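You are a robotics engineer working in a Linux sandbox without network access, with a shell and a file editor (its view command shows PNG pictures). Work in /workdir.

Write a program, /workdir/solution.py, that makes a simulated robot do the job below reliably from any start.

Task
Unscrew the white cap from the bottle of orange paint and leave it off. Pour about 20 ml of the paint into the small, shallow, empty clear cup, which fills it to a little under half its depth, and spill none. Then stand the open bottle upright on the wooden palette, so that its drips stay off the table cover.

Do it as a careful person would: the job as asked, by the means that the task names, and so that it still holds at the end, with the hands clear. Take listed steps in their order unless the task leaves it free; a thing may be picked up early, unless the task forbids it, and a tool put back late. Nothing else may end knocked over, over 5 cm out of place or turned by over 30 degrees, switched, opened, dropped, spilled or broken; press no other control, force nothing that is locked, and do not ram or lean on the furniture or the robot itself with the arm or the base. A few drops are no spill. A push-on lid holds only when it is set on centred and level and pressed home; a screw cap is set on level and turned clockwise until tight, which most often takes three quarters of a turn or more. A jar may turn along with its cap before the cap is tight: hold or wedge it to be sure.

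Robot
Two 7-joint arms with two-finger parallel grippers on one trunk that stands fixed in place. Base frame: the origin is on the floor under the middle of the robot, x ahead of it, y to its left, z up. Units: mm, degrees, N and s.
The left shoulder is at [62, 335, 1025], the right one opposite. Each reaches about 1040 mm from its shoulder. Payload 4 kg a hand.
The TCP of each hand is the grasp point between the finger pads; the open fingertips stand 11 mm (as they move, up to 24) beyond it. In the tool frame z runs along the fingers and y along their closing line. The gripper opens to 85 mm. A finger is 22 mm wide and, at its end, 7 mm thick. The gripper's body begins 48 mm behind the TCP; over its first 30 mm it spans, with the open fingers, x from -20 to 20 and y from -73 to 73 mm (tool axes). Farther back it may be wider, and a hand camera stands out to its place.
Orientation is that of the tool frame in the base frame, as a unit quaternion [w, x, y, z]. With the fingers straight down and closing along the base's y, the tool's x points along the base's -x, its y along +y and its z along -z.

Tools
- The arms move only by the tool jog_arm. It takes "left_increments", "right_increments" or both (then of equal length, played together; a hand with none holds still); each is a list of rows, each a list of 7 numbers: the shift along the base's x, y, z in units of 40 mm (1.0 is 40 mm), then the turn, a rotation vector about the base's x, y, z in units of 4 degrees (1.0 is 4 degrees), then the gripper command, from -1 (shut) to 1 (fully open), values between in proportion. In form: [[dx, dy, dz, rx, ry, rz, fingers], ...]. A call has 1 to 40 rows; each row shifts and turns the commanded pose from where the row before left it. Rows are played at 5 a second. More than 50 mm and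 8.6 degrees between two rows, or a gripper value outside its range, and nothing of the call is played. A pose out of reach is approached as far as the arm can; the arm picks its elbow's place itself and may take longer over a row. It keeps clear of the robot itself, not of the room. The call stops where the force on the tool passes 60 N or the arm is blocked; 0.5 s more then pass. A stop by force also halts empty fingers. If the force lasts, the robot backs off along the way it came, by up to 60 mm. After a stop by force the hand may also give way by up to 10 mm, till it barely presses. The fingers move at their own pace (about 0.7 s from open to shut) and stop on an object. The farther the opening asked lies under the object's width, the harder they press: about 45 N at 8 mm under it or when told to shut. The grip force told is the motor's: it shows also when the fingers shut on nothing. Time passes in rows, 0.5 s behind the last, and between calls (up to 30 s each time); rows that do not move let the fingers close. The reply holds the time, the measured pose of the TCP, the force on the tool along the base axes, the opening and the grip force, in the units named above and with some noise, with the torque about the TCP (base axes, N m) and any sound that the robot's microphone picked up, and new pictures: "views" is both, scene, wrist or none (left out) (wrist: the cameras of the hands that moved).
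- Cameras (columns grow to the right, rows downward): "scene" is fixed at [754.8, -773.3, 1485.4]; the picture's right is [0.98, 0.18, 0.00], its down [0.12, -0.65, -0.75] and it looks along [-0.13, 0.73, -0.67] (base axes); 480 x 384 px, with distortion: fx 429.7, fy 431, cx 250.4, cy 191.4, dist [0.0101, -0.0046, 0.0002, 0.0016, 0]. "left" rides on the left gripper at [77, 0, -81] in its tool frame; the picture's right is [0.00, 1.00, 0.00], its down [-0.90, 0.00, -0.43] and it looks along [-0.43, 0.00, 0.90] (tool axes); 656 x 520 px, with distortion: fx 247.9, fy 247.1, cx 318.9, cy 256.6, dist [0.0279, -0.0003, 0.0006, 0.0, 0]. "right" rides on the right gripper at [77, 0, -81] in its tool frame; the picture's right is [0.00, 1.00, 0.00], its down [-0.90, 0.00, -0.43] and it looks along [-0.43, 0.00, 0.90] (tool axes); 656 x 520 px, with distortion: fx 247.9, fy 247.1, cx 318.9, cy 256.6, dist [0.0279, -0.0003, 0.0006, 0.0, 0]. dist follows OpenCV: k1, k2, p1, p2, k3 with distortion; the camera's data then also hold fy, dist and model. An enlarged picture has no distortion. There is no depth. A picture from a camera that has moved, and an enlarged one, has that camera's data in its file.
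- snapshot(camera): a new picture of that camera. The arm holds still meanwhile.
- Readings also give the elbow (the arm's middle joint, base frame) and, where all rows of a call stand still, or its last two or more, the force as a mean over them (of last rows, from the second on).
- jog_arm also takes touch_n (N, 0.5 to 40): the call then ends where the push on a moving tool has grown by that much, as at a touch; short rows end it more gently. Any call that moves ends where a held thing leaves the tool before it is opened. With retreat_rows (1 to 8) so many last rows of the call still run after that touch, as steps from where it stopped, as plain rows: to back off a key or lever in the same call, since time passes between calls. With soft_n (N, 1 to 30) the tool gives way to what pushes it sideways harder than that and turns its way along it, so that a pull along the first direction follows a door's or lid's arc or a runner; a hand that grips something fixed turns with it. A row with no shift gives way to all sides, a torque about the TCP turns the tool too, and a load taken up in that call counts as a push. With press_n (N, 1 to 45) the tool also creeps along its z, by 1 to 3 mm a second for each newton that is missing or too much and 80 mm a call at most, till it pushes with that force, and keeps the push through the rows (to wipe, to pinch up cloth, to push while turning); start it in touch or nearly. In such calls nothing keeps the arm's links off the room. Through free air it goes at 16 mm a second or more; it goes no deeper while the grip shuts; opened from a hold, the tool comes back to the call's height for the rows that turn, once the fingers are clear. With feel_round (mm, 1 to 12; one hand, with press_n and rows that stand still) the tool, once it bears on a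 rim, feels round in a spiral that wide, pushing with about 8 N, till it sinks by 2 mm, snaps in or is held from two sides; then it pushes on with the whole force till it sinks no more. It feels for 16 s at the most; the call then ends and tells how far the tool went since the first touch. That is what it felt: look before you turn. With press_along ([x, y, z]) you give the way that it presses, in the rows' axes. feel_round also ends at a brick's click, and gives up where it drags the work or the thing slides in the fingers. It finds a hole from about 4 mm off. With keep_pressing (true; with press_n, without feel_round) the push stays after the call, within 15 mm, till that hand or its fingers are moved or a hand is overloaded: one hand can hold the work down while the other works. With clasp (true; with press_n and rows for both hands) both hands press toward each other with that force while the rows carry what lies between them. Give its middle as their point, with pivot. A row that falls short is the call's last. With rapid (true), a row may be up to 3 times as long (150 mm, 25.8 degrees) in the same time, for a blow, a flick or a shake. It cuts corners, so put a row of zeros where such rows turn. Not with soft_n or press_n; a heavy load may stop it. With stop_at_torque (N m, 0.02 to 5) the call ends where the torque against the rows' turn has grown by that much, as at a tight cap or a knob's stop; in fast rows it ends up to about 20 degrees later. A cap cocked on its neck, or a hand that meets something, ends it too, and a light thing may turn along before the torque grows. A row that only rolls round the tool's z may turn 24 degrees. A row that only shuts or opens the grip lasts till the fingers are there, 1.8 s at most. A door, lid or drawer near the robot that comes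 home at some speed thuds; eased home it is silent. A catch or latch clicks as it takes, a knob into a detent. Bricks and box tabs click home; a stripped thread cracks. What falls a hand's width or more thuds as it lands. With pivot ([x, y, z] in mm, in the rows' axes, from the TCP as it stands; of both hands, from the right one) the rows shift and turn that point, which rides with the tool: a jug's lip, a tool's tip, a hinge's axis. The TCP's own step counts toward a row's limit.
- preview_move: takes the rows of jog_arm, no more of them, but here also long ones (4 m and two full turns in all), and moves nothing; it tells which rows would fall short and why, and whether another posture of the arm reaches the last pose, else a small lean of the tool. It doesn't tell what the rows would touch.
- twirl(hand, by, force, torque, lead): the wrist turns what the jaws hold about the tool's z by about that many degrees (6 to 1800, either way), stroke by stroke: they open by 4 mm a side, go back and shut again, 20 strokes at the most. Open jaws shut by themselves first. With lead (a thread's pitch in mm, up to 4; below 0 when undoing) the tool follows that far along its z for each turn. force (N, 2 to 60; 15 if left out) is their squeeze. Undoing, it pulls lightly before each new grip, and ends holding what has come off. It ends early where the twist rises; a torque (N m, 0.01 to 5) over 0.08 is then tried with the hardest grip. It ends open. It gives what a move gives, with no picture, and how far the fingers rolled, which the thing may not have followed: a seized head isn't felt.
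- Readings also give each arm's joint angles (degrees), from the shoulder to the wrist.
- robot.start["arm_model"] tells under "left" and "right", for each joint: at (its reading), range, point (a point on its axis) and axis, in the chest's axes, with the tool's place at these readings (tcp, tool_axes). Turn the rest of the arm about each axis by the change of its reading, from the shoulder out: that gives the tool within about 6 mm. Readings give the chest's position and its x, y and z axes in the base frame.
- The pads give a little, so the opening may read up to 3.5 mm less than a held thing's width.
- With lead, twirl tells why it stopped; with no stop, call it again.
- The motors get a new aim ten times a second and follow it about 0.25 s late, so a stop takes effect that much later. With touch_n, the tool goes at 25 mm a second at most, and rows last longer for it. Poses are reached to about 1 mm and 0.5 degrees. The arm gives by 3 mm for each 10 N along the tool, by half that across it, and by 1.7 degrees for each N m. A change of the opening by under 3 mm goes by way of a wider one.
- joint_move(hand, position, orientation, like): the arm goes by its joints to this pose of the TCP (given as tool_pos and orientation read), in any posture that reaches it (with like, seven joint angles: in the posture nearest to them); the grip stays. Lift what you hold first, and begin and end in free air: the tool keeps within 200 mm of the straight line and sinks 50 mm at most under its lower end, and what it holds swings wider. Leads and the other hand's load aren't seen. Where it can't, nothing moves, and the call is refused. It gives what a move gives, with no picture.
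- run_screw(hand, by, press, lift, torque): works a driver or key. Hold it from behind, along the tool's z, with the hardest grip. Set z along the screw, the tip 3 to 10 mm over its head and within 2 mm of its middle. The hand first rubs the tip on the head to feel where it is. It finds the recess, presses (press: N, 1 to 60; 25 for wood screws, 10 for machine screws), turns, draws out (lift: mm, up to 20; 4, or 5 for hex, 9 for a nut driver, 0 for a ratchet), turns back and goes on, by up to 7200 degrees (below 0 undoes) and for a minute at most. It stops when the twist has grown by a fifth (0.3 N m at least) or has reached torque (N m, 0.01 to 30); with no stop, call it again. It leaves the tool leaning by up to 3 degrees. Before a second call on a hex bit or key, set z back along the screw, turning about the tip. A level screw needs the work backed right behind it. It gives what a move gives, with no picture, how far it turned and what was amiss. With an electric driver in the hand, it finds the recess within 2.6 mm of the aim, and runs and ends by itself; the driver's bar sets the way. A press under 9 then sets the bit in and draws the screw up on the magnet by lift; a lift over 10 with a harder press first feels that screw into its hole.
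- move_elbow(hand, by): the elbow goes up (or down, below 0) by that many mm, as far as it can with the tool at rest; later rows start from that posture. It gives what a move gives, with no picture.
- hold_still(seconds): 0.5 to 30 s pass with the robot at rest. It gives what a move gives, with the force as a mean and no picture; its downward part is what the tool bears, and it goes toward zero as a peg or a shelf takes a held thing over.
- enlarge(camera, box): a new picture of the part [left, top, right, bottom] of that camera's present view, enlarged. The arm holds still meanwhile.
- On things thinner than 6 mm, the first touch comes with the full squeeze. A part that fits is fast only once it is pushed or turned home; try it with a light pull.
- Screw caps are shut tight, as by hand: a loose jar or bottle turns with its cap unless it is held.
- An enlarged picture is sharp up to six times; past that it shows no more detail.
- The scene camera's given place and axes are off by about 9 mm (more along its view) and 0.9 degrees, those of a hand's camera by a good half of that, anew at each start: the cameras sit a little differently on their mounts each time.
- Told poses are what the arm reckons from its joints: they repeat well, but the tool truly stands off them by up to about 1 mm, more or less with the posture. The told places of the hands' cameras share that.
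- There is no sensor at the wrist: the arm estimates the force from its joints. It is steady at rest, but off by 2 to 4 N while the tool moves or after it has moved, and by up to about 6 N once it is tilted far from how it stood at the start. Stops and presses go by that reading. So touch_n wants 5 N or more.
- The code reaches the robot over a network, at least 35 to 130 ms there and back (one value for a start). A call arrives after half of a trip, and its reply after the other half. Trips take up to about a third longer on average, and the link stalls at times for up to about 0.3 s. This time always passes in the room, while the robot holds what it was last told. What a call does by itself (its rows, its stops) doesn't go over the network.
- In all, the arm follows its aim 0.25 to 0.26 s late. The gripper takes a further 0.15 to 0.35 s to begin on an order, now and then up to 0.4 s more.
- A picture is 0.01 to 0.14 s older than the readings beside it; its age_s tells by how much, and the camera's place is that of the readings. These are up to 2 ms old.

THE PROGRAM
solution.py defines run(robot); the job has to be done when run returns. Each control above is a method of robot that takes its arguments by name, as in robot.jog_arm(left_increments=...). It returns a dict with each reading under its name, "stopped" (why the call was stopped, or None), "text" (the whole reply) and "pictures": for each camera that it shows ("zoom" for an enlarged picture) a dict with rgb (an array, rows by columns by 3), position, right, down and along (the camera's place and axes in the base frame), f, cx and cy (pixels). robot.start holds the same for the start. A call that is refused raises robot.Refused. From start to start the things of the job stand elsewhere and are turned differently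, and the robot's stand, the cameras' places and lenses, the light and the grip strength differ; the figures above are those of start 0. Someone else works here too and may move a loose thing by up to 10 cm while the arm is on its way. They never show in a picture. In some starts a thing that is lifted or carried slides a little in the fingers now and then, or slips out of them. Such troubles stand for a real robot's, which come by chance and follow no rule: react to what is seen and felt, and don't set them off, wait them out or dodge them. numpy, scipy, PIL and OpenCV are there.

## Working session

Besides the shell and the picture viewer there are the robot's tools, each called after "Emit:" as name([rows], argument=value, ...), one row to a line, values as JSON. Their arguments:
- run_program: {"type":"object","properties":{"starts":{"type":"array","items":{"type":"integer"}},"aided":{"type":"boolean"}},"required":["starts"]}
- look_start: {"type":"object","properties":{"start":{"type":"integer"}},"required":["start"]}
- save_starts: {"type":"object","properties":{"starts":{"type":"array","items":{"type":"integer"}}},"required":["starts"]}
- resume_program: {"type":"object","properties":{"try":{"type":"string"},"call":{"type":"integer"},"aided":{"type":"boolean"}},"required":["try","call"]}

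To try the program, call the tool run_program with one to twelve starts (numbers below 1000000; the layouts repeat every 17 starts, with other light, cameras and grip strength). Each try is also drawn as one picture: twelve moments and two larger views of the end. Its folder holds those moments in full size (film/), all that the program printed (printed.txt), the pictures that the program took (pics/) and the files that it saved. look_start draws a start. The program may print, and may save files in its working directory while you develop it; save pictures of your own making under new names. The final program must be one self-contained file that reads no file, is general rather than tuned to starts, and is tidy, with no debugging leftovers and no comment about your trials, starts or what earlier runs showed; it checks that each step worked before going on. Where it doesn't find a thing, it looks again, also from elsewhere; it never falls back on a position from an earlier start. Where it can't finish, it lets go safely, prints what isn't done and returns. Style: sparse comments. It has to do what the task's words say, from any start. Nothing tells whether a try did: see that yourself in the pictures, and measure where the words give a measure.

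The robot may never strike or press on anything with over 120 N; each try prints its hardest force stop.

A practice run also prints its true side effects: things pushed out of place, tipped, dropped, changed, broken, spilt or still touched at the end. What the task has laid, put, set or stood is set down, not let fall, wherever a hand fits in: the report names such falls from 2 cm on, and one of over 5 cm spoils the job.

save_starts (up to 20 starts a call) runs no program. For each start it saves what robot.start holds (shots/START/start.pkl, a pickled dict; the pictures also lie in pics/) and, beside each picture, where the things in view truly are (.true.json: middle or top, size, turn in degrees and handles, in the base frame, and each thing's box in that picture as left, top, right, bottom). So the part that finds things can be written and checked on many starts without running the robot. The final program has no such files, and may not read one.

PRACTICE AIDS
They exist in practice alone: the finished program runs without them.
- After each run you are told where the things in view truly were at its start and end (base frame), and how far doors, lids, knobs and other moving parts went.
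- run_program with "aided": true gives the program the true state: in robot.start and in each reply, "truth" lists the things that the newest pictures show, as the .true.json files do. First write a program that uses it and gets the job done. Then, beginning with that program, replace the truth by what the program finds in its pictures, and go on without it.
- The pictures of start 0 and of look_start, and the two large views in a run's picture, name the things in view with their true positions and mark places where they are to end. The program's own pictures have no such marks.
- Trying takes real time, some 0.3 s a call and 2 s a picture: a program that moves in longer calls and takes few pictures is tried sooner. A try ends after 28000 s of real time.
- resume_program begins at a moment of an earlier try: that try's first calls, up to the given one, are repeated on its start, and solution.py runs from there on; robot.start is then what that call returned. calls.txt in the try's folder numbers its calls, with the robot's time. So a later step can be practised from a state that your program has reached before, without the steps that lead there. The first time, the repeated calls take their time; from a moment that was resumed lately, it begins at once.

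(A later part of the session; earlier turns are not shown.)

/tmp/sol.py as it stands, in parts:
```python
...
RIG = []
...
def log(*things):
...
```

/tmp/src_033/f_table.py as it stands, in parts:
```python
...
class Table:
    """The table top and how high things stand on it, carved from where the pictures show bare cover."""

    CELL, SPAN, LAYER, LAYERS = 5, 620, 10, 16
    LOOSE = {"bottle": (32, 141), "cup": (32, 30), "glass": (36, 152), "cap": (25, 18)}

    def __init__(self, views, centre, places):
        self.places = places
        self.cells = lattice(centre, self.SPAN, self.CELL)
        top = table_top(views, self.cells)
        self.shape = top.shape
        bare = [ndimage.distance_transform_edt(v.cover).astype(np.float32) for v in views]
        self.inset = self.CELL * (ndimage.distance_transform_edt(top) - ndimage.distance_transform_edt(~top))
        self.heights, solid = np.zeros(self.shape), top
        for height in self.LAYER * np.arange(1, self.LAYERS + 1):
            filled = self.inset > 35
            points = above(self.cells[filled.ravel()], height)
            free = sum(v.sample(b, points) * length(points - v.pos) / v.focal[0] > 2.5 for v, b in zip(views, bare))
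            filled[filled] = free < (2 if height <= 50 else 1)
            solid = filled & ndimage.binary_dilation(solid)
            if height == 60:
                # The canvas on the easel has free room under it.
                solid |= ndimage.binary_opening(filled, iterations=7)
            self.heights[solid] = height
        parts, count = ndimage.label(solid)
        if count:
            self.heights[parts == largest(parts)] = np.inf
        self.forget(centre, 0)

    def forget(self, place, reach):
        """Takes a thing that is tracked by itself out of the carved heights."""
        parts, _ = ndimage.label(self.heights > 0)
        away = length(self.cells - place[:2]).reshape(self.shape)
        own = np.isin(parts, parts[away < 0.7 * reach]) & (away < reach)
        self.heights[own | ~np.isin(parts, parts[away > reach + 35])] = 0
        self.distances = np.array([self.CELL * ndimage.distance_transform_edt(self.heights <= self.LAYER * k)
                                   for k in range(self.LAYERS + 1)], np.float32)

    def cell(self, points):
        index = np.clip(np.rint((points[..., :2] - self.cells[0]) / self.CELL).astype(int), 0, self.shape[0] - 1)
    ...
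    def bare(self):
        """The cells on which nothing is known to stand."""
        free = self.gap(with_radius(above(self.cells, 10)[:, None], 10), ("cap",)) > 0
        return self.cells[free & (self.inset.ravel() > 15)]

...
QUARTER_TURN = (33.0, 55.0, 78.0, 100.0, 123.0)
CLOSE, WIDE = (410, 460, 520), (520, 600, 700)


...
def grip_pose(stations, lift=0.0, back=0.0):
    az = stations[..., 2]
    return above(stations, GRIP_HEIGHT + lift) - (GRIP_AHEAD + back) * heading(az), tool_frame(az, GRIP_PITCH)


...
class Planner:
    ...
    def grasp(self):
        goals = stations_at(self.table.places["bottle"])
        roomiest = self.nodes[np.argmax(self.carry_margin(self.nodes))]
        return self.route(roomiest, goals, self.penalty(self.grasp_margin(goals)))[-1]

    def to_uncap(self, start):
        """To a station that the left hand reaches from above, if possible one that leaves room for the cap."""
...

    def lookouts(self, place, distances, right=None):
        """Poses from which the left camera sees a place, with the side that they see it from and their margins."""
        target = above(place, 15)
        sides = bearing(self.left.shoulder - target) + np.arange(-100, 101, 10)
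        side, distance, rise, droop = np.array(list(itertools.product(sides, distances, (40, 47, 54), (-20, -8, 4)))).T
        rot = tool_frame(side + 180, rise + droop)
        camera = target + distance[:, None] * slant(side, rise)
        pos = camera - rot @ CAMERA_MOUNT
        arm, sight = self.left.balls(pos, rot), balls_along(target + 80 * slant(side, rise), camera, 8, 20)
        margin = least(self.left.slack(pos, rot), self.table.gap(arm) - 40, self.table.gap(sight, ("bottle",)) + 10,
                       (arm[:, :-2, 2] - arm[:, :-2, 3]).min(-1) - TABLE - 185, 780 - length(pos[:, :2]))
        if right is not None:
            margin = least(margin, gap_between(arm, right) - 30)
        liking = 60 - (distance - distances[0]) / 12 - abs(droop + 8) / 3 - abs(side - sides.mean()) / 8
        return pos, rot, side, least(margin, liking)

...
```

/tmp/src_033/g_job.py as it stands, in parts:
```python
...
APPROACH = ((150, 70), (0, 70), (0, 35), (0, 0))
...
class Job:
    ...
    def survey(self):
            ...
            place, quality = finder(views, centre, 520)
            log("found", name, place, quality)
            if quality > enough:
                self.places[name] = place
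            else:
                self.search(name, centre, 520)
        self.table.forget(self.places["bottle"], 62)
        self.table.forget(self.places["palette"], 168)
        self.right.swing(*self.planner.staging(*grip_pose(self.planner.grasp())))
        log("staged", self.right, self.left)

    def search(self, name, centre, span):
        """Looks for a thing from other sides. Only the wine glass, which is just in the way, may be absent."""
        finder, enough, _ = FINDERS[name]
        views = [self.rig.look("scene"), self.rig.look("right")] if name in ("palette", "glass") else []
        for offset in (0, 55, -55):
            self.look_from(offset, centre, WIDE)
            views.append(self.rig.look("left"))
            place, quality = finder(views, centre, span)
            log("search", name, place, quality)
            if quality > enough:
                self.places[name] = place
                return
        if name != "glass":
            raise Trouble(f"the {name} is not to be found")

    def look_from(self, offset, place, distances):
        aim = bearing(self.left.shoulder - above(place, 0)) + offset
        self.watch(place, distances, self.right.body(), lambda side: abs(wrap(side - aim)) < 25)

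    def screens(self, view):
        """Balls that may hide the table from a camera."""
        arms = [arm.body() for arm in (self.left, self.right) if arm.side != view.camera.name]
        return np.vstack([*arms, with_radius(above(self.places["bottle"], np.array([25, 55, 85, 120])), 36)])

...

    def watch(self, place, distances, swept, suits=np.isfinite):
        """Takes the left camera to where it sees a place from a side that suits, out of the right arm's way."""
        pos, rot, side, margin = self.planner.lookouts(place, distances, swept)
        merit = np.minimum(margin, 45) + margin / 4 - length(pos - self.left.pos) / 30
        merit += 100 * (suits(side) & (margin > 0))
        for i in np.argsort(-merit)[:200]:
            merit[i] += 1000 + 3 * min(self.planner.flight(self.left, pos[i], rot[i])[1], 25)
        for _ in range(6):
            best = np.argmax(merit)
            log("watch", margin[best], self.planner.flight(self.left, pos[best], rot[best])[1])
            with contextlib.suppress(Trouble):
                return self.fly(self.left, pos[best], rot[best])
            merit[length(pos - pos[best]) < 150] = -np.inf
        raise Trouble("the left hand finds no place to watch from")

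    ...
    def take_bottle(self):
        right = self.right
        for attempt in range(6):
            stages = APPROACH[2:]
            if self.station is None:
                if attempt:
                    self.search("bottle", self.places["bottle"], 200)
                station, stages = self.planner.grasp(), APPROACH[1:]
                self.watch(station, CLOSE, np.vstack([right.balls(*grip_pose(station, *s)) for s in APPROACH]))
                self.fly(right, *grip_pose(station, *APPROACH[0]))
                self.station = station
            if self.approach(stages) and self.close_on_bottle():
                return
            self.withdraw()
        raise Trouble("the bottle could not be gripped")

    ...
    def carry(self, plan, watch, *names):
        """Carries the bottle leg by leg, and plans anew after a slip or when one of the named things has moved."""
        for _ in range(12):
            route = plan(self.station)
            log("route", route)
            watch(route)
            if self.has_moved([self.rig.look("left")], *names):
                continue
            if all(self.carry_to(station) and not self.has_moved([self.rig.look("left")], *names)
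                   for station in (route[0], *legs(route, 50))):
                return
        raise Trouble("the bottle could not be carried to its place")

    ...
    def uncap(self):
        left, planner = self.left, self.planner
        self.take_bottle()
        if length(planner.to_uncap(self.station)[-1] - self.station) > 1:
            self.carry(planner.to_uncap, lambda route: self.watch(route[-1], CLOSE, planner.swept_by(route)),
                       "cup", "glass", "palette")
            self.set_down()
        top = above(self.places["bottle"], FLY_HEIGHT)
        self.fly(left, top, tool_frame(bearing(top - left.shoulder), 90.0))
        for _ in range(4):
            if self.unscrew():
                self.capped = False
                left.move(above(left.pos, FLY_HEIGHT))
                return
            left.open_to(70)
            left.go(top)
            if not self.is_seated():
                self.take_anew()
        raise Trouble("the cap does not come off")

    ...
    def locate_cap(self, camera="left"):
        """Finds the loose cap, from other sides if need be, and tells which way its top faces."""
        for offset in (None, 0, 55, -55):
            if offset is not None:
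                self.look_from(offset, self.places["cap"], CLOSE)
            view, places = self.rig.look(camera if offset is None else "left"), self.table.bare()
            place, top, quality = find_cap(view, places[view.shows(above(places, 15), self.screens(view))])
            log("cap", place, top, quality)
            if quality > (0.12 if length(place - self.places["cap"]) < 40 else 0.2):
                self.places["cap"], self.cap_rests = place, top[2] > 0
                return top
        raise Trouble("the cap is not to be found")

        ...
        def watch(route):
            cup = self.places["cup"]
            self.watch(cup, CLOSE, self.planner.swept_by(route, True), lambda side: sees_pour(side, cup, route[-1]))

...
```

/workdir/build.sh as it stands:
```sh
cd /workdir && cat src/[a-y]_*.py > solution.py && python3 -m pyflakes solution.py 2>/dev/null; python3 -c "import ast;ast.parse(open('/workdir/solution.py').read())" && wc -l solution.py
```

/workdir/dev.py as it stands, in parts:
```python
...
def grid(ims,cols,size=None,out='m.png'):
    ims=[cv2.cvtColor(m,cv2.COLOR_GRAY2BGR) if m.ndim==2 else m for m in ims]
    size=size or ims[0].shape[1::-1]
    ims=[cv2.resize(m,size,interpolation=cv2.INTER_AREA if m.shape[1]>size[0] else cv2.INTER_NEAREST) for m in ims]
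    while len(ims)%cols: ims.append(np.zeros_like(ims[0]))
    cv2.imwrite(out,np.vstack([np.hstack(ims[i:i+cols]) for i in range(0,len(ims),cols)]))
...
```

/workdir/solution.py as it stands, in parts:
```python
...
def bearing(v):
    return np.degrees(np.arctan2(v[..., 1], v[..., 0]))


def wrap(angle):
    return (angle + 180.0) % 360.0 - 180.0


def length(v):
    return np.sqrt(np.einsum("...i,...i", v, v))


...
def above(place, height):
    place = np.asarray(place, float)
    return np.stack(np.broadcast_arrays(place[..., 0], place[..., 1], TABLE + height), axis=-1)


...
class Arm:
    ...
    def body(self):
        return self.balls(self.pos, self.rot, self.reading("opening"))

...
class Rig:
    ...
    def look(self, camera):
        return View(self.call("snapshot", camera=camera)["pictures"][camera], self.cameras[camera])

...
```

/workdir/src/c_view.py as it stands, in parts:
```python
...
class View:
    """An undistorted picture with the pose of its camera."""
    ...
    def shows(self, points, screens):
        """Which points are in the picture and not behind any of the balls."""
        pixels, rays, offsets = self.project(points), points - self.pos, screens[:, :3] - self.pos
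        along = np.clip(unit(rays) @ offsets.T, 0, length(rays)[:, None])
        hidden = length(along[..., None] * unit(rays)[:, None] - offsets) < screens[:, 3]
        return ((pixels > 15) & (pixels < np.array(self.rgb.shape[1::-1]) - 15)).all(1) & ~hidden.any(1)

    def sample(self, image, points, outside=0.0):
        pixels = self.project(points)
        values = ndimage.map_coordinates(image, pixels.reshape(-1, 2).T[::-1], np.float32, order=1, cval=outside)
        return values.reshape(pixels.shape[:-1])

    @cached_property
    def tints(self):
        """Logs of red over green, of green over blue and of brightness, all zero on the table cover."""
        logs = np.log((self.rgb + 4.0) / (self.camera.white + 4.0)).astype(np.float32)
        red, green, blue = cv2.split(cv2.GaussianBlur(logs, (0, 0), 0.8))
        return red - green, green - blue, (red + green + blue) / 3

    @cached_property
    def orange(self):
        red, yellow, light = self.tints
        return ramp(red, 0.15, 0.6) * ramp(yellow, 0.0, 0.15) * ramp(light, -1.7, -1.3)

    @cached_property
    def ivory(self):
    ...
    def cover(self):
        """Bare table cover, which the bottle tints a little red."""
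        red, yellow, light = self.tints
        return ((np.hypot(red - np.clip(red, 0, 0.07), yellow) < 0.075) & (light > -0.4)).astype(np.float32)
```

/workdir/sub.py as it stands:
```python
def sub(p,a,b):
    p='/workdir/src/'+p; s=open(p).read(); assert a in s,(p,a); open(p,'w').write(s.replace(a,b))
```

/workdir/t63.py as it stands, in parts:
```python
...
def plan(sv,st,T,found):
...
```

```bash
cd /workdir && python3 - <<'EOF'
from sub import sub
sub('c_view.py','''    @cached_property
    def tints(self):''','''    def sees_through(self, points):
        """Which points have bare cover behind and round them."""
        return self.sample(self.bare_radius, points) * length(points - self.pos) / self.focal[0] > 2.5

    @cached_property
    def tints(self):''')
s=open('src/c_view.py').read()
open('src/c_view.py','w').write(s.rstrip('\n')+'''

    @cached_property
    def bare_radius(self):
        return ndimage.distance_transform_edt(self.cover).astype(np.float32)
''')
sub('f_table.py','''        bare = [ndimage.distance_transform_edt(v.cover).astype(np.float32) for v in views]
''','')
sub('f_table.py','''            free = sum(v.sample(b, points) * length(points - v.pos) / v.focal[0] > 2.5 for v, b in zip(views, bare))
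            filled[filled] = free < (2 if height <= 50 else 1)
''','''            filled[filled] = sum(v.sees_through(points) for v in views) < (2 if height <= 50 else 1)
''')
sub('f_table.py','''        for height in self.LAYER * np.arange(1, self.LAYERS + 1):
''','''        for height in self.LEVELS:
''')
sub('f_table.py','''    CELL, SPAN, LAYER, LAYERS = 5, 620, 10, 16
''','''    CELL, SPAN, LAYER, LAYERS = 5, 620, 10, 16
    LEVELS = LAYER * np.arange(1, LAYERS + 1)
''')
sub('f_table.py','''        self.forget(centre, 0)

''','''        self.forget(centre, 0)

    def lower(self, view, screens):
        """Cuts off those tops that one more picture sees through."""
        solid = self.heights > 0
        points = above(self.cells[solid.ravel(), None], self.LEVELS).reshape(-1, 3)
        free = (view.sees_through(points) & view.shows(points, screens)).reshape(-1, self.LAYERS)
        kept = ~free & (self.LEVELS <= self.heights[solid, None])
        self.heights[solid] = np.where(kept[:, -1], self.heights[solid], (kept * self.LEVELS).max(1))
        self.forget(self.cells[0], 0)

''')
sub('f_table.py','''CLOSE, WIDE = (410, 460, 520), (520, 600, 700)
''','''# How far a camera is from what it looks at, and how steeply it looks down.
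CLOSE = list(itertools.product((410, 460, 520), (40, 47, 54)))
WIDE = list(itertools.product((520, 600, 700), (40, 47, 54)))
STEEP = list(itertools.product((410, 460, 520), (68, 75, 82)))
''')
sub('f_table.py','''    def lookouts(self, place, distances, right=None):''','''    def lookouts(self, place, ranges, right=None):''')
sub('f_table.py','''        side, distance, rise, droop = np.array(list(itertools.product(sides, distances, (40, 47, 54), (-20, -8, 4)))).T
''','''        side, distance, rise, droop = np.array([(s, *r, d) for s in sides for r in ranges for d in (-20, -8, 4)]).T
''')
sub('f_table.py','''(distance - distances[0]) / 12''','''(distance - distance.min()) / 12''')
sub('g_job.py','''    def look_from(self, offset, place, distances):
        aim = bearing(self.left.shoulder - above(place, 0)) + offset
        self.watch(place, distances, self.right.body(), lambda side: abs(wrap(side - aim)) < 25)
''','''    def look_from(self, offset, place, ranges):
        aim = bearing(self.left.shoulder - above(place, 0)) + offset
        self.watch(place, ranges, self.right.body(), lambda side: abs(wrap(side - aim)) < 25)
        return self.rig.look("left")

    def find_way(self, plan, *start):
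        """Where the map leaves no way, looks from above for room that was only hidden."""
        for name, offset in (("bottle", -55), ("bottle", 55), ("cup", 0), ("palette", 0)):
            with contextlib.suppress(Trouble):
                return plan(*start)
            log("NO WAY", name)
            view = self.look_from(offset, self.places[name], STEEP)
            self.table.lower(view, self.screens(view))
        return plan(*start)
''')
sub('g_job.py','''            self.look_from(offset, centre, WIDE)
            views.append(self.rig.look("left"))
''','''            views.append(self.look_from(offset, centre, WIDE))
''')
sub('g_job.py','''    def watch(self, place, distances, swept, suits=np.isfinite):''','''    def watch(self, place, ranges, swept, suits=np.isfinite):''')
sub('g_job.py','''self.planner.lookouts(place, distances, swept)''','''self.planner.lookouts(place, ranges, swept)''')
sub('g_job.py','''*grip_pose(self.planner.grasp())))''','''*grip_pose(self.find_way(self.planner.grasp))))''')
sub('g_job.py','''station, stages = self.planner.grasp(), APPROACH[1:]''','''station, stages = self.find_way(self.planner.grasp), APPROACH[1:]''')
sub('g_job.py','''            route = plan(self.station)
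''','''            route = self.find_way(plan, self.station)
''')
sub('g_job.py','''length(planner.to_uncap(self.station)[-1] - self.station) > 1''','''length(self.find_way(planner.to_uncap, self.station)[-1] - self.station) > 1''')
sub('g_job.py','''            if offset is not None:
                self.look_from(offset, self.places["cap"], CLOSE)
            view, places = self.rig.look(camera if offset is None else "left"), self.table.bare()
''','''            view = self.rig.look(camera) if offset is None else self.look_from(offset, self.places["cap"], CLOSE)
            places = self.table.bare()
''')
EOF
tail -12 src/c_view.py; sh build.sh; cat >> solution.py <<'EOF'


def _old_cover(self):
    red, yellow, light = self.tints
    return ((np.hypot(red, yellow) < 0.075) & (light > -0.4)).astype(np.float32)
View.cover = cached_property(_old_cover); View.cover.__set_name__(View, "cover")
_lower = Table.lower
def _dump(self, view, screens):
    import pickle
    before = self.heights.copy(); _lower(self, view, screens)
    pickle.dump((before, self.heights, self.cells, self.inset, self.places), open(f"lower{RIG[0].count}.pkl", "wb"))
Table.lower = _dump
EOF
```

```text
        smear = (red > -0.7) & (yellow > -0.15) & (yellow > 0.25 + red) & (red < 0.1) & (yellow < 0.5)
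        return ((wood | smear) & (light > -0.8) & (light < 0.1)).astype(np.float32)

    @cached_property
    def cover(self):
        """Bare table cover, which the bottle tints a little red."""
        red, yellow, light = self.tints
        return ((np.hypot(red - np.clip(red, 0, 0.07), yellow) < 0.075) & (light > -0.4)).astype(np.float32)

    @cached_property
    def bare_radius(self):
        return ndimage.distance_transform_edt(self.cover).astype(np.float32)
1643 solution.py
```

Emit:
run_program(starts=[5010])

```text
start 5010: the program ran to its end; ended at 293 s after 249 calls; force stops 0; side effects: none; picture: runs/035_start5010/film.png
truly, at the start (base frame, mm): 
truly, at the end (base frame, mm): paint bottle middle [438.0, -702.0, 833.0], turned -15.0 degrees; portion cup middle [533.0, -378.0, 775.0], turned 47.0 degrees; paint palette middle [440.0, -700.0, 762.0], turned 90.0 degrees; white wine glass middle [644.0, -243.0, 835.0], turned 90.0 degrees; cup lid middle [614.0, -757.0, 791.0], turned -25.0 degrees; cup of mauve paint middle [614.0, -757.0, 775.0], turned -25.0 degrees; round brush middle [635.0, -74.0, 828.0], turned -90.0 degrees; small rinse cup middle [635.0, -106.0, 790.0], turned 90.0 degrees; cup lid middle [726.0, -289.0, 789.0], turned 13.0 degrees; bottle cap middle [534.0, -86.0, 769.0], turned -92.0 degrees; cup lid middle [716.0, -356.0, 784.0], turned -23.0 degrees; cup of black paint middle [726.0, -289.0, 774.0], turned 13.0 degrees; small cup of black paint middle [716.0, -356.0, 771.0], turned -23.0 degrees; easel arm middle [885.0, -366.0, 1079.0], turned to 63.0 degrees (shut 26.0, open 100.0); table easel middle [863.0, -488.0, 960.0], turned -89.0 degrees; sunset painting middle [865.0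, -510.0, 1030.0], turned -89.0 degrees
truly, parts that move: easel arm turns from 26 (shut) to 100 (open) degrees: 63 at the start, 63 to 63 on the way, 63 at the end
Done: the cap is off, the cup holds about 19.8 ml and the bottle stands on the palette.
```

```bash
cd /workdir && head -24 runs/035_start5010/log.txt | cut -c1-220; grep -c 'NO WAY' runs/035_start5010/log.txt; python3 - <<'EOF'
from dev import *
d='runs/035_start5010'
ims=[]
for f in sorted(glob.glob(d+'/lower*.pkl')):
    b,a,cells,inset,places=pickle.load(open(f,'rb'))
    for H in (b,a):
        h=np.where(np.isinf(H),255,H*1.4+np.where(H>0,20,0)).astype(np.uint8)
        im=cv2.applyColorMap(h,cv2.COLORMAP_JET); im[H==0]=(90,90,90); im[inset<0]=0
        im=cv2.resize(im.transpose(1,0,2)[::-1,::-1],None,fx=3,fy=3,interpolation=cv2.INTER_NEAREST).copy()
        ims.append(im[:560,90:])
ps=sorted(glob.glob(d+'/pics/*.png')); print(ps[8:12])
if ims:
    ims.append(cv2.imread(ps[9])); grid(ims,3,(656,540))
EOF
```

```text
7 fingers [2.4, 2.9, 2.1] 0.34
7 survey [l t=11 p=[ 500.   58. 1090.] j=[-15.  22. -39.  87. -21.  60.  71.] F=[-0. -3. -1.] op=85.3 ez=1417]
14 fingers [-7.7, 5.9, 5.9] 0.42
14 survey [r t=22 p=[ 501. -601. 1090.] j=[ -88.   67. -117.   85.   58.   82.   15.] F=[1. 1. 1.] op=85.3 ez=1192]
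15 found bottle [682.3, -450.2] 0.55
15 found cup [532.9, -378.2] 0.12
15 found glass [645.5, -243.0] 0.19
15 found palette [436.9, -703.0] 1.00
16 staged [r t=55 p=[ 471. -422. 1090.] j=[-58.  31.  -1. 116. 108. -94. -32.] F=[2. 3. 1.] op=85.3 ez=1385] [l t=55 p=[ 500.   58. 1090.] j=[ 11.  18.  -2.  88. -36.  66.  84.] F=[-1. -1.  1.] op=85.3 ez=1426]
16 watch 17.91 40.00
17 fly [l t=60 p=[ 377. -329. 1085.] j=[ 82.  48.  23.  37.   6.  76. -47.] F=[ 0. -0.  1.] op=85.3 ez=1307]
18 fly [r t=62 p=[ 634. -506.  985.] j=[-49.  57.  -3.  82. 101. -89. -41.] F=[2. 2. 1.] op=85.3 ez=1254]
20   relook bottle [681.1, -448.9] 0.49 1.79
20   relook cup lr [534.5, -379.0] 0.12 1.78
20   relook glass lr [647.0, -243.1] 0.15 1.52
23   relook bottle [682.0, -449.6] 0.58 1.15
23   relook cup lr [534.6, -379.1] 0.12 1.95
23   relook glass lr [646.9, -243.2] 0.15 1.40
26   relook bottle [682.2, -450.1] 0.55 0.48
26   relook cup l [534.4, -378.9] 0.13 1.70
26   relook glass lr [646.4, -243.3] 0.15 0.97
30 closed [r t=72 p=[ 679. -453.  835.] j=[-43.  74.  -4.  78.  97. -82. -29.] F=[ 2.  2. -1.] op=62.1 ez=1143] [0.0, 0.7, -0.3, 0.0]
31   seat [0.2, -0.0, 0.2, 0.1] 0.45 [r t=72 p=[ 679. -453.  835.] j=[-43.  74.  -4.  78.  97. -82. -29.] F=[ 2.  2. -1.] op=62.1 ez=1143]
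31 route [[682.2, -450.1, 50.0], [557.9, -495.2, 50.0], [437.9, -447.2, 60.0], [413.9, -207.2, 70.0], [413.9, -195.2, 70.0]]
0
['runs/035_start5010/pics/018_right.png', 'runs/035_start5010/pics/025_left.png', 'runs/035_start5010/pics/026_right.png', 'runs/035_start5010/pics/029_left.png']
```

View /workdir/m.png

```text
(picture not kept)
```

```bash
cd /workdir && cat > phantom.py <<'EOF'


_forget = Table.forget
def _phantom(self, place, reach):
    _forget(self, place, reach)
    if reach == 168:
        for name, radius in (("bottle", 75), ("cup", 100), ("palette", 60)):
            ring = (abs(length(self.cells - self.places[name]) - radius) < 4).reshape(self.shape)
            ring &= (length(self.cells - self.places["bottle"]) > 70).reshape(self.shape)
            ring &= (length(self.cells - self.places["glass"]) > 60).reshape(self.shape)
            self.heights[ring] = np.maximum(self.heights[ring], 110)
        _forget(self, self.cells[0], 0)
Table.forget = _phantom
_lower = Table.lower
def _dump(self, view, screens):
    import pickle
    before = self.heights.copy(); _lower(self, view, screens)
    pickle.dump((before, self.heights, view.rgb, self.inset, self.places), open(f"lower{RIG[0].count:03d}.pkl", "wb"))
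Table.lower = _dump
EOF
sh build.sh; cat phantom.py >> solution.py
```

```text
1643 solution.py
```

Emit:
run_program(starts=[5010,5007,5008,5012])

```text
start 5010: the program ran to its end; ended at 371 s after 296 calls; force stops 0; side effects: none; picture: runs/036_start5010/film.png
truly, at the start (base frame, mm): 
truly, at the end (base frame, mm): paint bottle middle [575.0, -449.0, 829.0], turned 15.0 degrees; portion cup middle [533.0, -378.0, 775.0], turned 47.0 degrees; paint palette middle [440.0, -700.0, 762.0], turned 90.0 degrees; white wine glass middle [644.0, -243.0, 835.0], turned 90.0 degrees; cup lid middle [716.0, -356.0, 784.0], turned -23.0 degrees; small cup of black paint middle [716.0, -356.0, 771.0], turned -23.0 degrees; cup lid middle [760.0, -500.0, 761.0], turned 91.0 degrees; table easel middle [863.0, -488.0, 960.0], turned -89.0 degrees; cup lid middle [751.0, -579.0, 761.0], turned 132.0 degrees; cup lid middle [614.0, -757.0, 791.0], turned -25.0 degrees; cup lid middle [726.0, -289.0, 789.0], turned 13.0 degrees; sunset painting middle [865.0, -510.0, 1030.0], turned -89.0 degrees; cup of mauve paint middle [614.0, -757.0, 775.0], turned -25.0 degrees; cup of black paint middle [726.0, -289.0, 774.0], turned 13.0 degrees; cup lid middle [757.0, -653.0, 761.0], turned -164.0 degrees; easel arm middle [885.0, -366.0, 1079.0], turned to 63.0 degrees (shut 26.0, open 100.0)
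truly, parts that move: easel arm turns from 26 (shut) to 100 (open) degrees: 63 at the start, 63 to 63 on the way, 63 at the end; easel arm turns from 26 (shut) to 100 (open) degrees: 63 at the start, 63 to 63 on the way, 63 at the end; easel arm turns from 26 (shut) to 100 (open) degrees: 63 at the start, 63 to 63 on the way, 63 at the end
Trouble: the left hand finds no place to watch from
Not done: standing the bottle on the palette.

start 5007: the program ran to its end; ended at 292 s after 237 calls; force stops 0; side effects: none; picture: runs/036_start5007/film.png
truly, at the start (base frame, mm): paint bottle middle [933.0, -105.0, 829.0], turned -75.0 degrees; portion cup middle [647.0, -1.0, 775.0], turned 45.0 degrees; paint palette middle [841.0, -290.0, 762.0], turned 135.0 degrees; round brush middle [537.0, 291.0, 828.0], turned -45.0 degrees; white wine glass middle [662.0, 178.0, 835.0], turned 135.0 degrees; small rinse cup middle [559.0, 268.0, 790.0], turned 135.0 degrees
truly, at the end (base frame, mm): paint bottle middle [729.0, -15.0, 829.0], turned 5.0 degrees; portion cup middle [647.0, -1.0, 775.0], turned 45.0 degrees; paint palette middle [841.0, -290.0, 762.0], turned 135.0 degrees; white wine glass middle [662.0, 178.0, 835.0], turned 135.0 degrees; cup lid middle [793.0, 149.0, 784.0], turned 22.0 degrees; small cup of black paint middle [793.0, 149.0, 771.0], turned 22.0 degrees; cup lid middle [926.0, 78.0, 761.0], turned 136.0 degrees; cup lid middle [753.0, 203.0, 789.0], turned 58.0 degrees; table easel middle [991.0, 159.0, 960.0], turned -44.0 degrees; cup lid middle [976.0, 15.0, 761.0], turned 177.0 degrees; cup of black paint middle [753.0, 203.0, 774.0], turned 58.0 degrees; cup lid middle [1005.0, -207.0, 791.0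], turned 20.0 degrees; sunset painting middle [1007.0, 145.0, 1030.0], turned -44.0 degrees; cup of mauve paint middle [1005.0, -207.0, 775.0], turned 20.0 degrees; cup lid middle [1033.0, -33.0, 761.0], turned -119.0 degrees; bottle cap middle [487.0, 181.0, 769.0], turned 130.0 degrees
truly, parts that move: easel arm turns from 26 (shut) to 100 (open) degrees: 63 at the start, 63 to 63 on the way, 63 at the end; easel arm turns from 26 (shut) to 100 (open) degrees: 63 at the start, 63 to 63 on the way, 63 at the end; easel arm turns from 26 (shut) to 100 (open) degrees: 63 at the start, 63 to 63 on the way, 63 at the end
Trouble: there is no clear way for the bottle
Not done: standing the bottle on the palette.

start 5008: the program ran to its end; ended at 357 s after 269 calls; force stops 0; side effects: none; picture: runs/036_start5008/film.png
truly, at the start (base frame, mm): paint bottle middle [554.0, -512.0, 829.0], turned -172.0 degrees; portion cup middle [510.0, -234.0, 775.0], turned 68.0 degrees; paint palette middle [366.0, -702.0, 762.0], turned 90.0 degrees; bottle cap middle [554.0, -512.0, 892.0], turned -172.0 degrees; round brush middle [585.0, -74.0, 828.0], turned -90.0 degrees; small rinse cup middle [585.0, -106.0, 790.0], turned 90.0 degrees; white wine glass middle [594.0, -242.0, 835.0], turned 90.0 degrees; sunset painting middle [815.0, -510.0, 1030.0], turned -89.0 degrees; easel arm middle [835.0, -366.0, 1079.0], turned to 63.0 degrees (shut 26.0, open 100.0); table easel middle [814.0, -488.0, 960.0], turned -89.0 degrees; cup lid middle [667.0, -355.0, 784.0], turned -23.0 degrees
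truly, at the end (base frame, mm): 
truly, parts that move: easel arm turns from 26 (shut) to 100 (open) degrees: 63 at the start, 63 to 63 on the way, 63 at the end; easel arm turns from 26 (shut) to 100 (open) degrees: 63 at the start, 63 to 63 on the way, 63 at the end; easel arm turns from 26 (shut) to 100 (open) degrees: 63 at the start, 63 to 63 on the way, 63 at the end
Trouble: the left hand finds no place to watch from
Not done: standing the bottle on the palette.

start 5012: the program ran to its end; ended at 355 s after 308 calls; force stops 0; side effects: none; picture: runs/036_start5012/film.png
truly, at the start (base frame, mm): paint bottle middle [800.0, -54.0, 829.0], turned 20.0 degrees; portion cup middle [503.0, 40.0, 775.0], turned 32.0 degrees; paint palette middle [600.0, -189.0, 762.0], turned -37.0 degrees; white wine glass middle [556.0, 213.0, 835.0], turned 135.0 degrees; round brush middle [431.0, 326.0, 828.0], turned -45.0 degrees; small rinse cup middle [453.0, 303.0, 790.0], turned 135.0 degrees; cup lid middle [647.0, 238.0, 789.0], turned 58.0 degrees; cup lid middle [687.0, 184.0, 784.0], turned 22.0 degrees; cup of black paint middle [647.0, 238.0, 774.0], turned 58.0 degrees; small cup of black paint middle [687.0, 184.0, 771.0], turned 22.0 degrees; bottle cap middle [800.0, -54.0, 892.0], turned 20.0 degrees
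truly, at the end (base frame, mm): paint bottle middle [499.0, -43.0, 829.0], turned -45.0 degrees; portion cup middle [503.0, 40.0, 775.0], turned 32.0 degrees; paint palette middle [600.0, -189.0, 762.0], turned -37.0 degrees; white wine glass middle [556.0, 213.0, 835.0], turned 135.0 degrees; cup lid middle [687.0, 184.0, 784.0], turned 22.0 degrees; small rinse cup middle [453.0, 303.0, 790.0], turned 135.0 degrees; round brush middle [431.0, 326.0, 828.0], turned -45.0 degrees; cup lid middle [647.0, 238.0, 789.0], turned 58.0 degrees; small cup of black paint middle [687.0, 184.0, 771.0], turned 22.0 degrees; cup of black paint middle [647.0, 238.0, 774.0], turned 58.0 degrees
Trouble: there is no clear way for the bottle
Not done: standing the bottle on the palette.
```

```bash
cd /workdir && for n in 5010 5007 5008 5012; do echo == $n; grep -E 'NO WAY|watch|fly \[l|SWING|TROUBLE|poured|go failed' runs/036_start$n/log.txt | cut -c1-170 | awk '{k=$2; if(k=="watch"){w=$3" "$4} else print $0, w}' | head -26; done; python3 - <<'EOF'
from dev import *
ims=[]
for n in (5010,5007):
    d=f'runs/036_start{n}'
    fs=sorted(glob.glob(d+'/lower*.pkl'))
    def show(H,inset):
        h=np.where(np.isinf(H),255,H*1.4+np.where(H>0,20,0)).astype(np.uint8)
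        im=cv2.applyColorMap(h,cv2.COLORMAP_JET); im[H==0]=(90,90,90); im[inset<0]=0
        return cv2.resize(im.transpose(1,0,2)[::-1,::-1],None,fx=3,fy=3,interpolation=cv2.INTER_NEAREST)[:620]
    b,a,rgb,inset,places=pickle.load(open(fs[0],'rb'))
    ims+=[show(b,inset),rgb[...,::-1].copy(),show(a,inset),show(pickle.load(open(fs[-1],'rb'))[1],inset)]
grid(ims,4,(480,400))
EOF
```

```text
== 5010
15 NO WAY bottle 
16 fly [l t=42 p=[ 588. -276. 1145.] j=[ 47.  44.   9.  36. -22.  60.  23.] F=[-0.  0.  1.] op=85.3 ez=1325] 29.04 40.00
19 fly [l t=55 p=[ 498. -286. 1039.] j=[ 81.  37.  33.  87. -17.   7.  -6.] F=[ 0. -0.  0.] op=85.3 ez=1359] 50.58 40.00
35 fly [l t=75 p=[ 509.  -16. 1035.] j=[ -5.  51. -51.  62.  -7.  80.  91.] F=[ 1. -1.  1.] op=85.3 ez=1294] 48.33 40.00
81 fly [l t=108 p=[ 365. -244. 1001.] j=[ 58.  54. -14.  30.  12.  97.  -3.] F=[ 2. -0. -1.] op=85.3 ez=1272] 48.33 40.00
91 fly [l t=152 p=[ 486. -123. 1000.] j=[ 38.  49. -26.  43.  19.  91.  -8.] F=[ 1. -1.  0.] op=48.7 ez=1302] 48.33 40.00
97 NO WAY bottle 48.33 40.00
99 fly [l t=174 p=[ 462.  -93. 1046.] j=[  6.  50. -63.  59.  15.  80.  68.] F=[ 0. -1.  1.] op=85.3 ez=1300] 52.50 40.00
101 fly [l t=177 p=[ 471. -115. 1036.] j=[ -3.  34. -56.  96.   4.  26.  35.] F=[ 1. -1. -1.] op=85.3 ez=1379] 53.33 40.00
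210 poured 19.53 53.33 40.00
210 NO WAY bottle 53.33 40.00
211 fly [l t=249 p=[ 475. -299. 1045.] j=[ 49.  44. -19.  50.  18.  58.  -8.] F=[ 1.  1. -0.] op=85.3 ez=1326] 60.00 40.00
212 NO WAY bottle 60.00 40.00
213 NO WAY cup 60.00 40.00
214 fly [l t=254 p=[ 465. -277. 1061.] j=[ 46.  37. -20.  64.  18.  46. -10.] F=[ 1.  0. -1.] op=85.3 ez=1364] 56.00 40.00
215 NO WAY palette 56.00 40.00
216 SWING [l t=260 p=[ 345. -466. 1154.] j=[ 70.  60. -21.   1.  22.  77.  -2.] F=[-1. -0. -0.] op=85.3 ez=1234] [370.2, -516.4, 1145.4] -52.98 26.81
219 go failed [l t=264 p=[ 348. -472. 1150.] j=[ 70.  61. -21.   2.  22.  75.  -2.] F=[-0.  1. -3.] op=85.3 ez=1233] [370.2, -516.4, 1145.4] time: 263.5 -52.98 26.81
220 SWING [l t=268 p=[ 388. -448. 1065.] j=[ 56.  68. -42.   4.  13.  77.  42.] F=[ 1. -1.  1.] op=85.3 ez=1186] [491.3, -555.5, 1043.4] -163.98 -43.45
223 go failed [l t=270 p=[ 391. -451. 1063.] j=[ 57.  69. -42.   1.  13.  78.  42.] F=[ 0. -2.  1.] op=85.3 ez=1179] [491.3, -555.5, 1043.4] time: 270.3 -163.98 -43.45
225 SWING [l t=275 p=[ 236. -392. 1118.] j=[ 75.  39. -16.  49.  28.  62. -58.] F=[ 2.  2. -0.] op=85.3 ez=1352] [301.9, -623.8, 1043.4] -163.98 -55.10
228 go failed [l t=278 p=[ 236. -392. 1118.] j=[ 75.  39. -16.  49.  28.  62. -58.] F=[2. 2. 0.] op=85.3 ez=1353] [301.9, -623.8, 1043.4] time: 278.0 -163.98 -55.10
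230 SWING [l t=283 p=[ 283. -378. 1156.] j=[ 67.  56. -46.   3.  34.  96.  45.] F=[ 1. -0. -1.] op=85.3 ez=1263] [488.7, -614.1, 1182.3] -326.45 -176.19
233 go failed [l t=285 p=[ 287. -380. 1155.] j=[ 66.  57. -47.   2.  34.  96.  46.] F=[-0.  1. -1.] op=85.3 ez=1259] [488.7, -614.1, 1182.3] time: 285.2 -326.45 -176.19
235 SWING [l t=290 p=[ 214. -359. 1169.] j=[ 81.  54. -34.   3.  43. 103. -57.] F=[1. 0. 1.] op=85.3 ez=1276] [341.2, -667.2, 1182.3] -326.45 -187.37
238 go failed [l t=293 p=[ 216. -363. 1167.] j=[ 81.  55. -34.   1.  44. 103. -57.] F=[-0. -0.  0.] op=85.3 ez=1271] [341.2, -667.2, 1182.3] time: 293.0 -326.45 -187.37
== 5007
15 NO WAY bottle 
16 fly [l t=55 p=[ 742.  -48. 1146.] j=[ 38.  39.  12.  47.   2.  53. -15.] F=[-0. -1.  0.] op=85.2 ez=1352] 28.73 40.00
19 fly [l t=66 p=[ 688.   78. 1084.] j=[  6.  25. -14.  84. -15.  30.  31.] F=[ 1. -1.  1.] op=85.2 ez=1406] 49.58 40.00
35 fly [l t=87 p=[ 536.  279. 1034.] j=[-37.  47. -47.  67.  -9.  91. 107.] F=[ 2. -1.  1.] op=85.2 ez=1313] 47.08 40.00
82 fly [l t=120 p=[ 450.   26. 1000.] j=[38. 27. -0. 79.  0. 73.  1.] F=[2. 1. 1.] op=85.2 ez=1399] 47.08 40.00
92 fly [l t=148 p=[ 485.  180. 1001.] j=[ -7.  27. -40.  87.  18.  73. -61.] F=[ 0. -1. -0.] op=48.8 ez=1402] 47.08 40.00
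101 fly [l t=173 p=[ 646.  304. 1084.] j=[-28.  48. -28.  46. -23.  95.  96.] F=[1. 0. 2.] op=85.2 ez=1308] 42.73 40.00
212 poured 20.47 42.73 40.00
212 NO WAY bottle 42.73 40.00
213 fly [l t=246 p=[ 652.  171. 1054.] j=[  0.  37. -14.  57.  -7.  77.  58.] F=[ 0. -0.  0.] op=85.2 ez=1363] 49.61 40.00
214 NO WAY bottle 49.61 40.00
216 fly [l t=251 p=[ 586.  -47. 1066.] j=[ 68.  45.  60.  54. -25.  78. -35.] F=[1. 0. 0.] op=85.2 ez=1318] 55.00 40.00
217 NO WAY cup 55.00 40.00
218 fly [l t=255 p=[ 539.   18. 1082.] j=[ 66.  31.  53.  71. -22.  73.  -8.] F=[ 1. -2. -0.] op=85.2 ez=1384] 57.50 40.00
219 NO WAY palette 57.50 40.00
220 fly [l t=260 p=[ 686. -169. 1146.] j=[ 51.  44.  38.  42. -35.  59.  14.] F=[ 0. -2.  0.] op=85.2 ez=1324] 15.78 40.00
221 TROUBLE [:, :2] - palette)) 15.78 40.00
223 NO WAY bottle 15.78 40.00
224 fly [l t=268 p=[ 653.  169. 1093.] j=[ 15.  33.  26.  63. -43.  80.  79.] F=[ 1. -1.  0.] op=85.2 ez=1378] 49.61 40.00
225 NO WAY bottle 49.61 40.00
227 fly [l t=274 p=[ 585.  -46. 1066.] j=[ 70.  47.  67.  55. -31.  79. -32.] F=[ 1. -1.  0.] op=85.2 ez=1307] 55.00 40.00
228 NO WAY cup 55.00 40.00
229 fly [l t=277 p=[ 539.   18. 1082.] j=[ 69.  33.  61.  71. -27.  75.  -4.] F=[ 1. -1.  1.] op=85.2 ez=1375] 57.50 40.00
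230 NO WAY palette 57.50 40.00
231 fly [l t=282 p=[ 687. -169. 1146.] j=[ 53.  46.  47.  41. -43.  62.  16.] F=[ 1. -1.  0.] op=85.2 ez=1316] 15.78 40.00
== 5008
15 NO WAY bottle 
16 fly [l t=42 p=[ 486. -325. 1145.] j=[ 55.  40.   6.  46. -20.  56.  24.] F=[-1. -1. -3.] op=85.1 ez=1349] 30.22 40.00
17 NO WAY bottle 30.22 40.00
18 fly [l t=45 p=[ 427. -359. 1145.] j=[ 75.  40.  22.  46.  -7.  55. -10.] F=[-1. -1. -2.] op=85.1 ez=1346] 32.78 40.00
21 fly [l t=58 p=[ 612. -174. 1045.] j=[ 17.  55. -22.  43. -33.  69.  80.] F=[-2.  0. -2.] op=85.1 ez=1267] 42.65 40.00
36 fly [l t=77 p=[ 503.   21. 1035.] j=[ -1.  42. -27.  67. -26.  83. 105.] F=[-2. -0. -2.] op=85.1 ez=1338] 48.33 40.00
67 fly [l t=98 p=[ 363. -209. 1000.] j=[61. 46.  2. 45. -1. 89.  1.] F=[-0. -2. -1.] op=85.1 ez=1316] 48.33 40.00
77 SWING [l t=138 p=[ 345. -173. 1032.] j=[ 43.  45. -44.  52.  29.  92. -37.] F=[ 0. -1. -1.] op=48.8 ez=1327] [520.4, -54.2, 1000.0] 48.33 40.00
78 fly [l t=141 p=[ 521.  -54. 1000.] j=[39. 43. -1. 52.  0. 86.  0.] F=[ 0. -1. -1.] op=48.8 ez=1333] 48.33 40.00
85 fly [l t=162 p=[516. -16. 999.] j=[-19.  44. -50.  96. -34.  40.  99.] F=[-2. -0. -2.] op=85.1 ez=1330] 12.50 40.00
180 poured 20.08 12.50 40.00
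180 NO WAY bottle 12.50 40.00
181 fly [l t=221 p=[ 482. -118. 1047.] j=[ 18.  36. -29.  69. -10.  63.  61.] F=[-2. -0. -2.] op=85.1 ez=1369] 55.00 40.00
182 NO WAY bottle 55.00 40.00
184 fly [l t=226 p=[ 375. -270. 1073.] j=[ 91.  44.  48.  52. -13.  72. -39.] F=[ 1. -2. -1.] op=85.1 ez=1326] 46.97 40.00
185 NO WAY cup 46.97 40.00
186 fly [l t=230 p=[ 430. -183. 1124.] j=[ 84.  29.  42.  66. -12.  65. -16.] F=[ 0. -2. -1.] op=85.1 ez=1389] 49.33 40.00
187 NO WAY palette 49.33 40.00
188 SWING [l t=232 p=[ 391. -197. 1126.] j=[ 89.  27.  43.  70. -11.  61. -15.] F=[-1. -2. -2.] op=85.1 ez=1398] [310.1, -512.5, 1145.4] -35.79 33.56
191 go failed [l t=239 p=[ 314. -487. 1142.] j=[ 74.  60.  32.   2. -31.  75.  -1.] F=[-1. -1. -2.] op=85.1 ez=1229] [310.1, -512.5, 1145.4] time: 239.0 -35.79 33.56
192 SWING [l t=245 p=[ 201. -492. 1061.] j=[ 91.  68.   5.   1.  26.  82. -47.] F=[ 1. -1. -2.] op=85.1 ez=1181] [235.2, -615.4, 1043.4] -143.76 -34.12
195 go failed [l t=248 p=[ 203. -495. 1059.] j=[ 91.  68.   5.   1.  26.  81. -47.] F=[-1. -1. -1.] op=85.1 ez=1179] [235.2, -615.4, 1043.4] time: 248.4 -143.76 -34.12
197 SWING [l t=254 p=[ 284. -389. 1160.] j=[ 69.  56. -12.   2.   4.  95.  40.] F=[-2. -1. -1.] op=85.1 ez=1262] [437.8, -537.9, 1046.5] -172.03 -70.28
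200 go failed [l t=258 p=[ 293. -397. 1150.] j=[ 68.  57. -13.   1.   3.  94.  41.] F=[-1. -0. -1.] op=85.1 ez=1253] [437.8, -537.9, 1046.5] time: 257.5 -172.03 -70.28
201 SWING [l t=260 p=[ 255. -364. 1166.] j=[ 66.  55. -18.   1.  -0. 101.  44.] F=[-2. -0. -2.] op=85.1 ez=1266] [422.3, -617.3, 1182.3] -306.89 -180.42
204 go failed [l t=263 p=[ 258. -368. 1165.] j=[ 66.  56. -18.   1.  -0. 100.  45.] F=[-2.  0. -2.] op=85.1 ez=1264] [422.3, -617.3, 1182.3] time: 263.3 -306.89 -180.42
== 5012
15 NO WAY bottle 
16 fly [l t=45 p=[ 726.  -14. 1073.] j=[ 33.  44.  16.  44. -14.  66.   6.] F=[ 1.  0. -1.] op=85.3 ez=1328] 41.35 40.00
17 NO WAY bottle 41.35 40.00
18 fly [l t=48 p=[ 648.  -86. 1044.] j=[ 69.  48.  47.  58.  -0.  57. -54.] F=[ 1.  1. -1.] op=85.3 ez=1302] 51.00 40.00
21 fly [l t=58 p=[ 533.  -64. 1035.] j=[ 90.  35.  53.  90.  10.  38. -58.] F=[ 1. -1.  0.] op=85.3 ez=1367] 52.08 40.00
36 fly [l t=76 p=[ 416.  -47. 1084.] j=[102.  37.  57.  77.  13.  74. -85.] F=[ 0.  0. -0.] op=85.3 ez=1356] 42.73 40.00
58 fly [l t=94 p=[681. 100. 999.] j=[ 24.  57.  21.  24. -18. 100.   5.] F=[ 1.  1. -1.] op=85.3 ez=1253] 42.73 40.00
68 fly [l t=140 p=[489. 453. 999.] j=[-25.  22. -13.  89.   5.  70.  -4.] F=[ 1. -1. -1.] op=48.4 ez=1416] 42.73 40.00
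74 NO WAY bottle 42.73 40.00
76 fly [l t=161 p=[ 574.  292. 1101.] j=[-41.  36. -69.  71.  22.  80.  40.] F=[ 1. -1. -0.] op=85.3 ez=1369] 46.83 40.00
77 NO WAY bottle 46.83 40.00
79 fly [l t=166 p=[ 579.   65. 1081.] j=[ 31.  31.  -6.  61.  16.  80. -57.] F=[ 1. -1. -1.] op=85.3 ez=1386] 55.00 40.00
83 fly [l t=178 p=[ 429.  297. 1035.] j=[-69.  21. -52. 110. -31.  63. 109.] F=[ 2. -1.  1.] op=85.3 ez=1421] 50.83 40.00
275 poured 21.18 50.83 40.00
275 NO WAY bottle 50.83 40.00
276 fly [l t=301 p=[ 473.  134. 1046.] j=[-30.  20. -48.  97. -15.  57.  72.] F=[ 2. -0. -1.] op=85.3 ez=1422] 55.00 40.00
277 NO WAY bottle 55.00 40.00
279 SWING [l t=307 p=[ 427.   -2. 1068.] j=[ 64.  16.  27.  86.  -7.  66. -56.] F=[ 1. -1.  0.] op=85.3 ez=1427] [400.5, -79.8, 1081.9] 45.33 40.00
282 go failed [l t=309 p=[ 427.   -2. 1069.] j=[ 64.  16.  27.  86.  -7.  66. -56.] F=[ 1. -1.  1.] op=85.3 ez=1428] [400.5, -79.8, 1081.9] time: 309.4 45.33 40.00
284 fly [l t=314 p=[ 474.  134. 1047.] j=[ 13.  14.   8.  99. -35.  64.  90.] F=[ 2.  0. -0.] op=85.3 ez=1434] 55.00 40.00
285 NO WAY cup 55.00 40.00
286 fly [l t=318 p=[ 439.  125. 1082.] j=[ 29.   6.   8.  96. -11.  65.  36.] F=[1. 0. 1.] op=85.3 ez=1443] 57.50 40.00
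287 NO WAY palette 57.50 40.00
288 fly [l t=323 p=[ 532.  -92. 1131.] j=[43. 35.  7. 44. -9. 86. 16.] F=[1. 0. 0.] op=85.3 ez=1368] 33.60 40.00
289 TROUBLE [:, :2] - palette)) 33.60 40.00
291 NO WAY bottle 33.60 40.00
```

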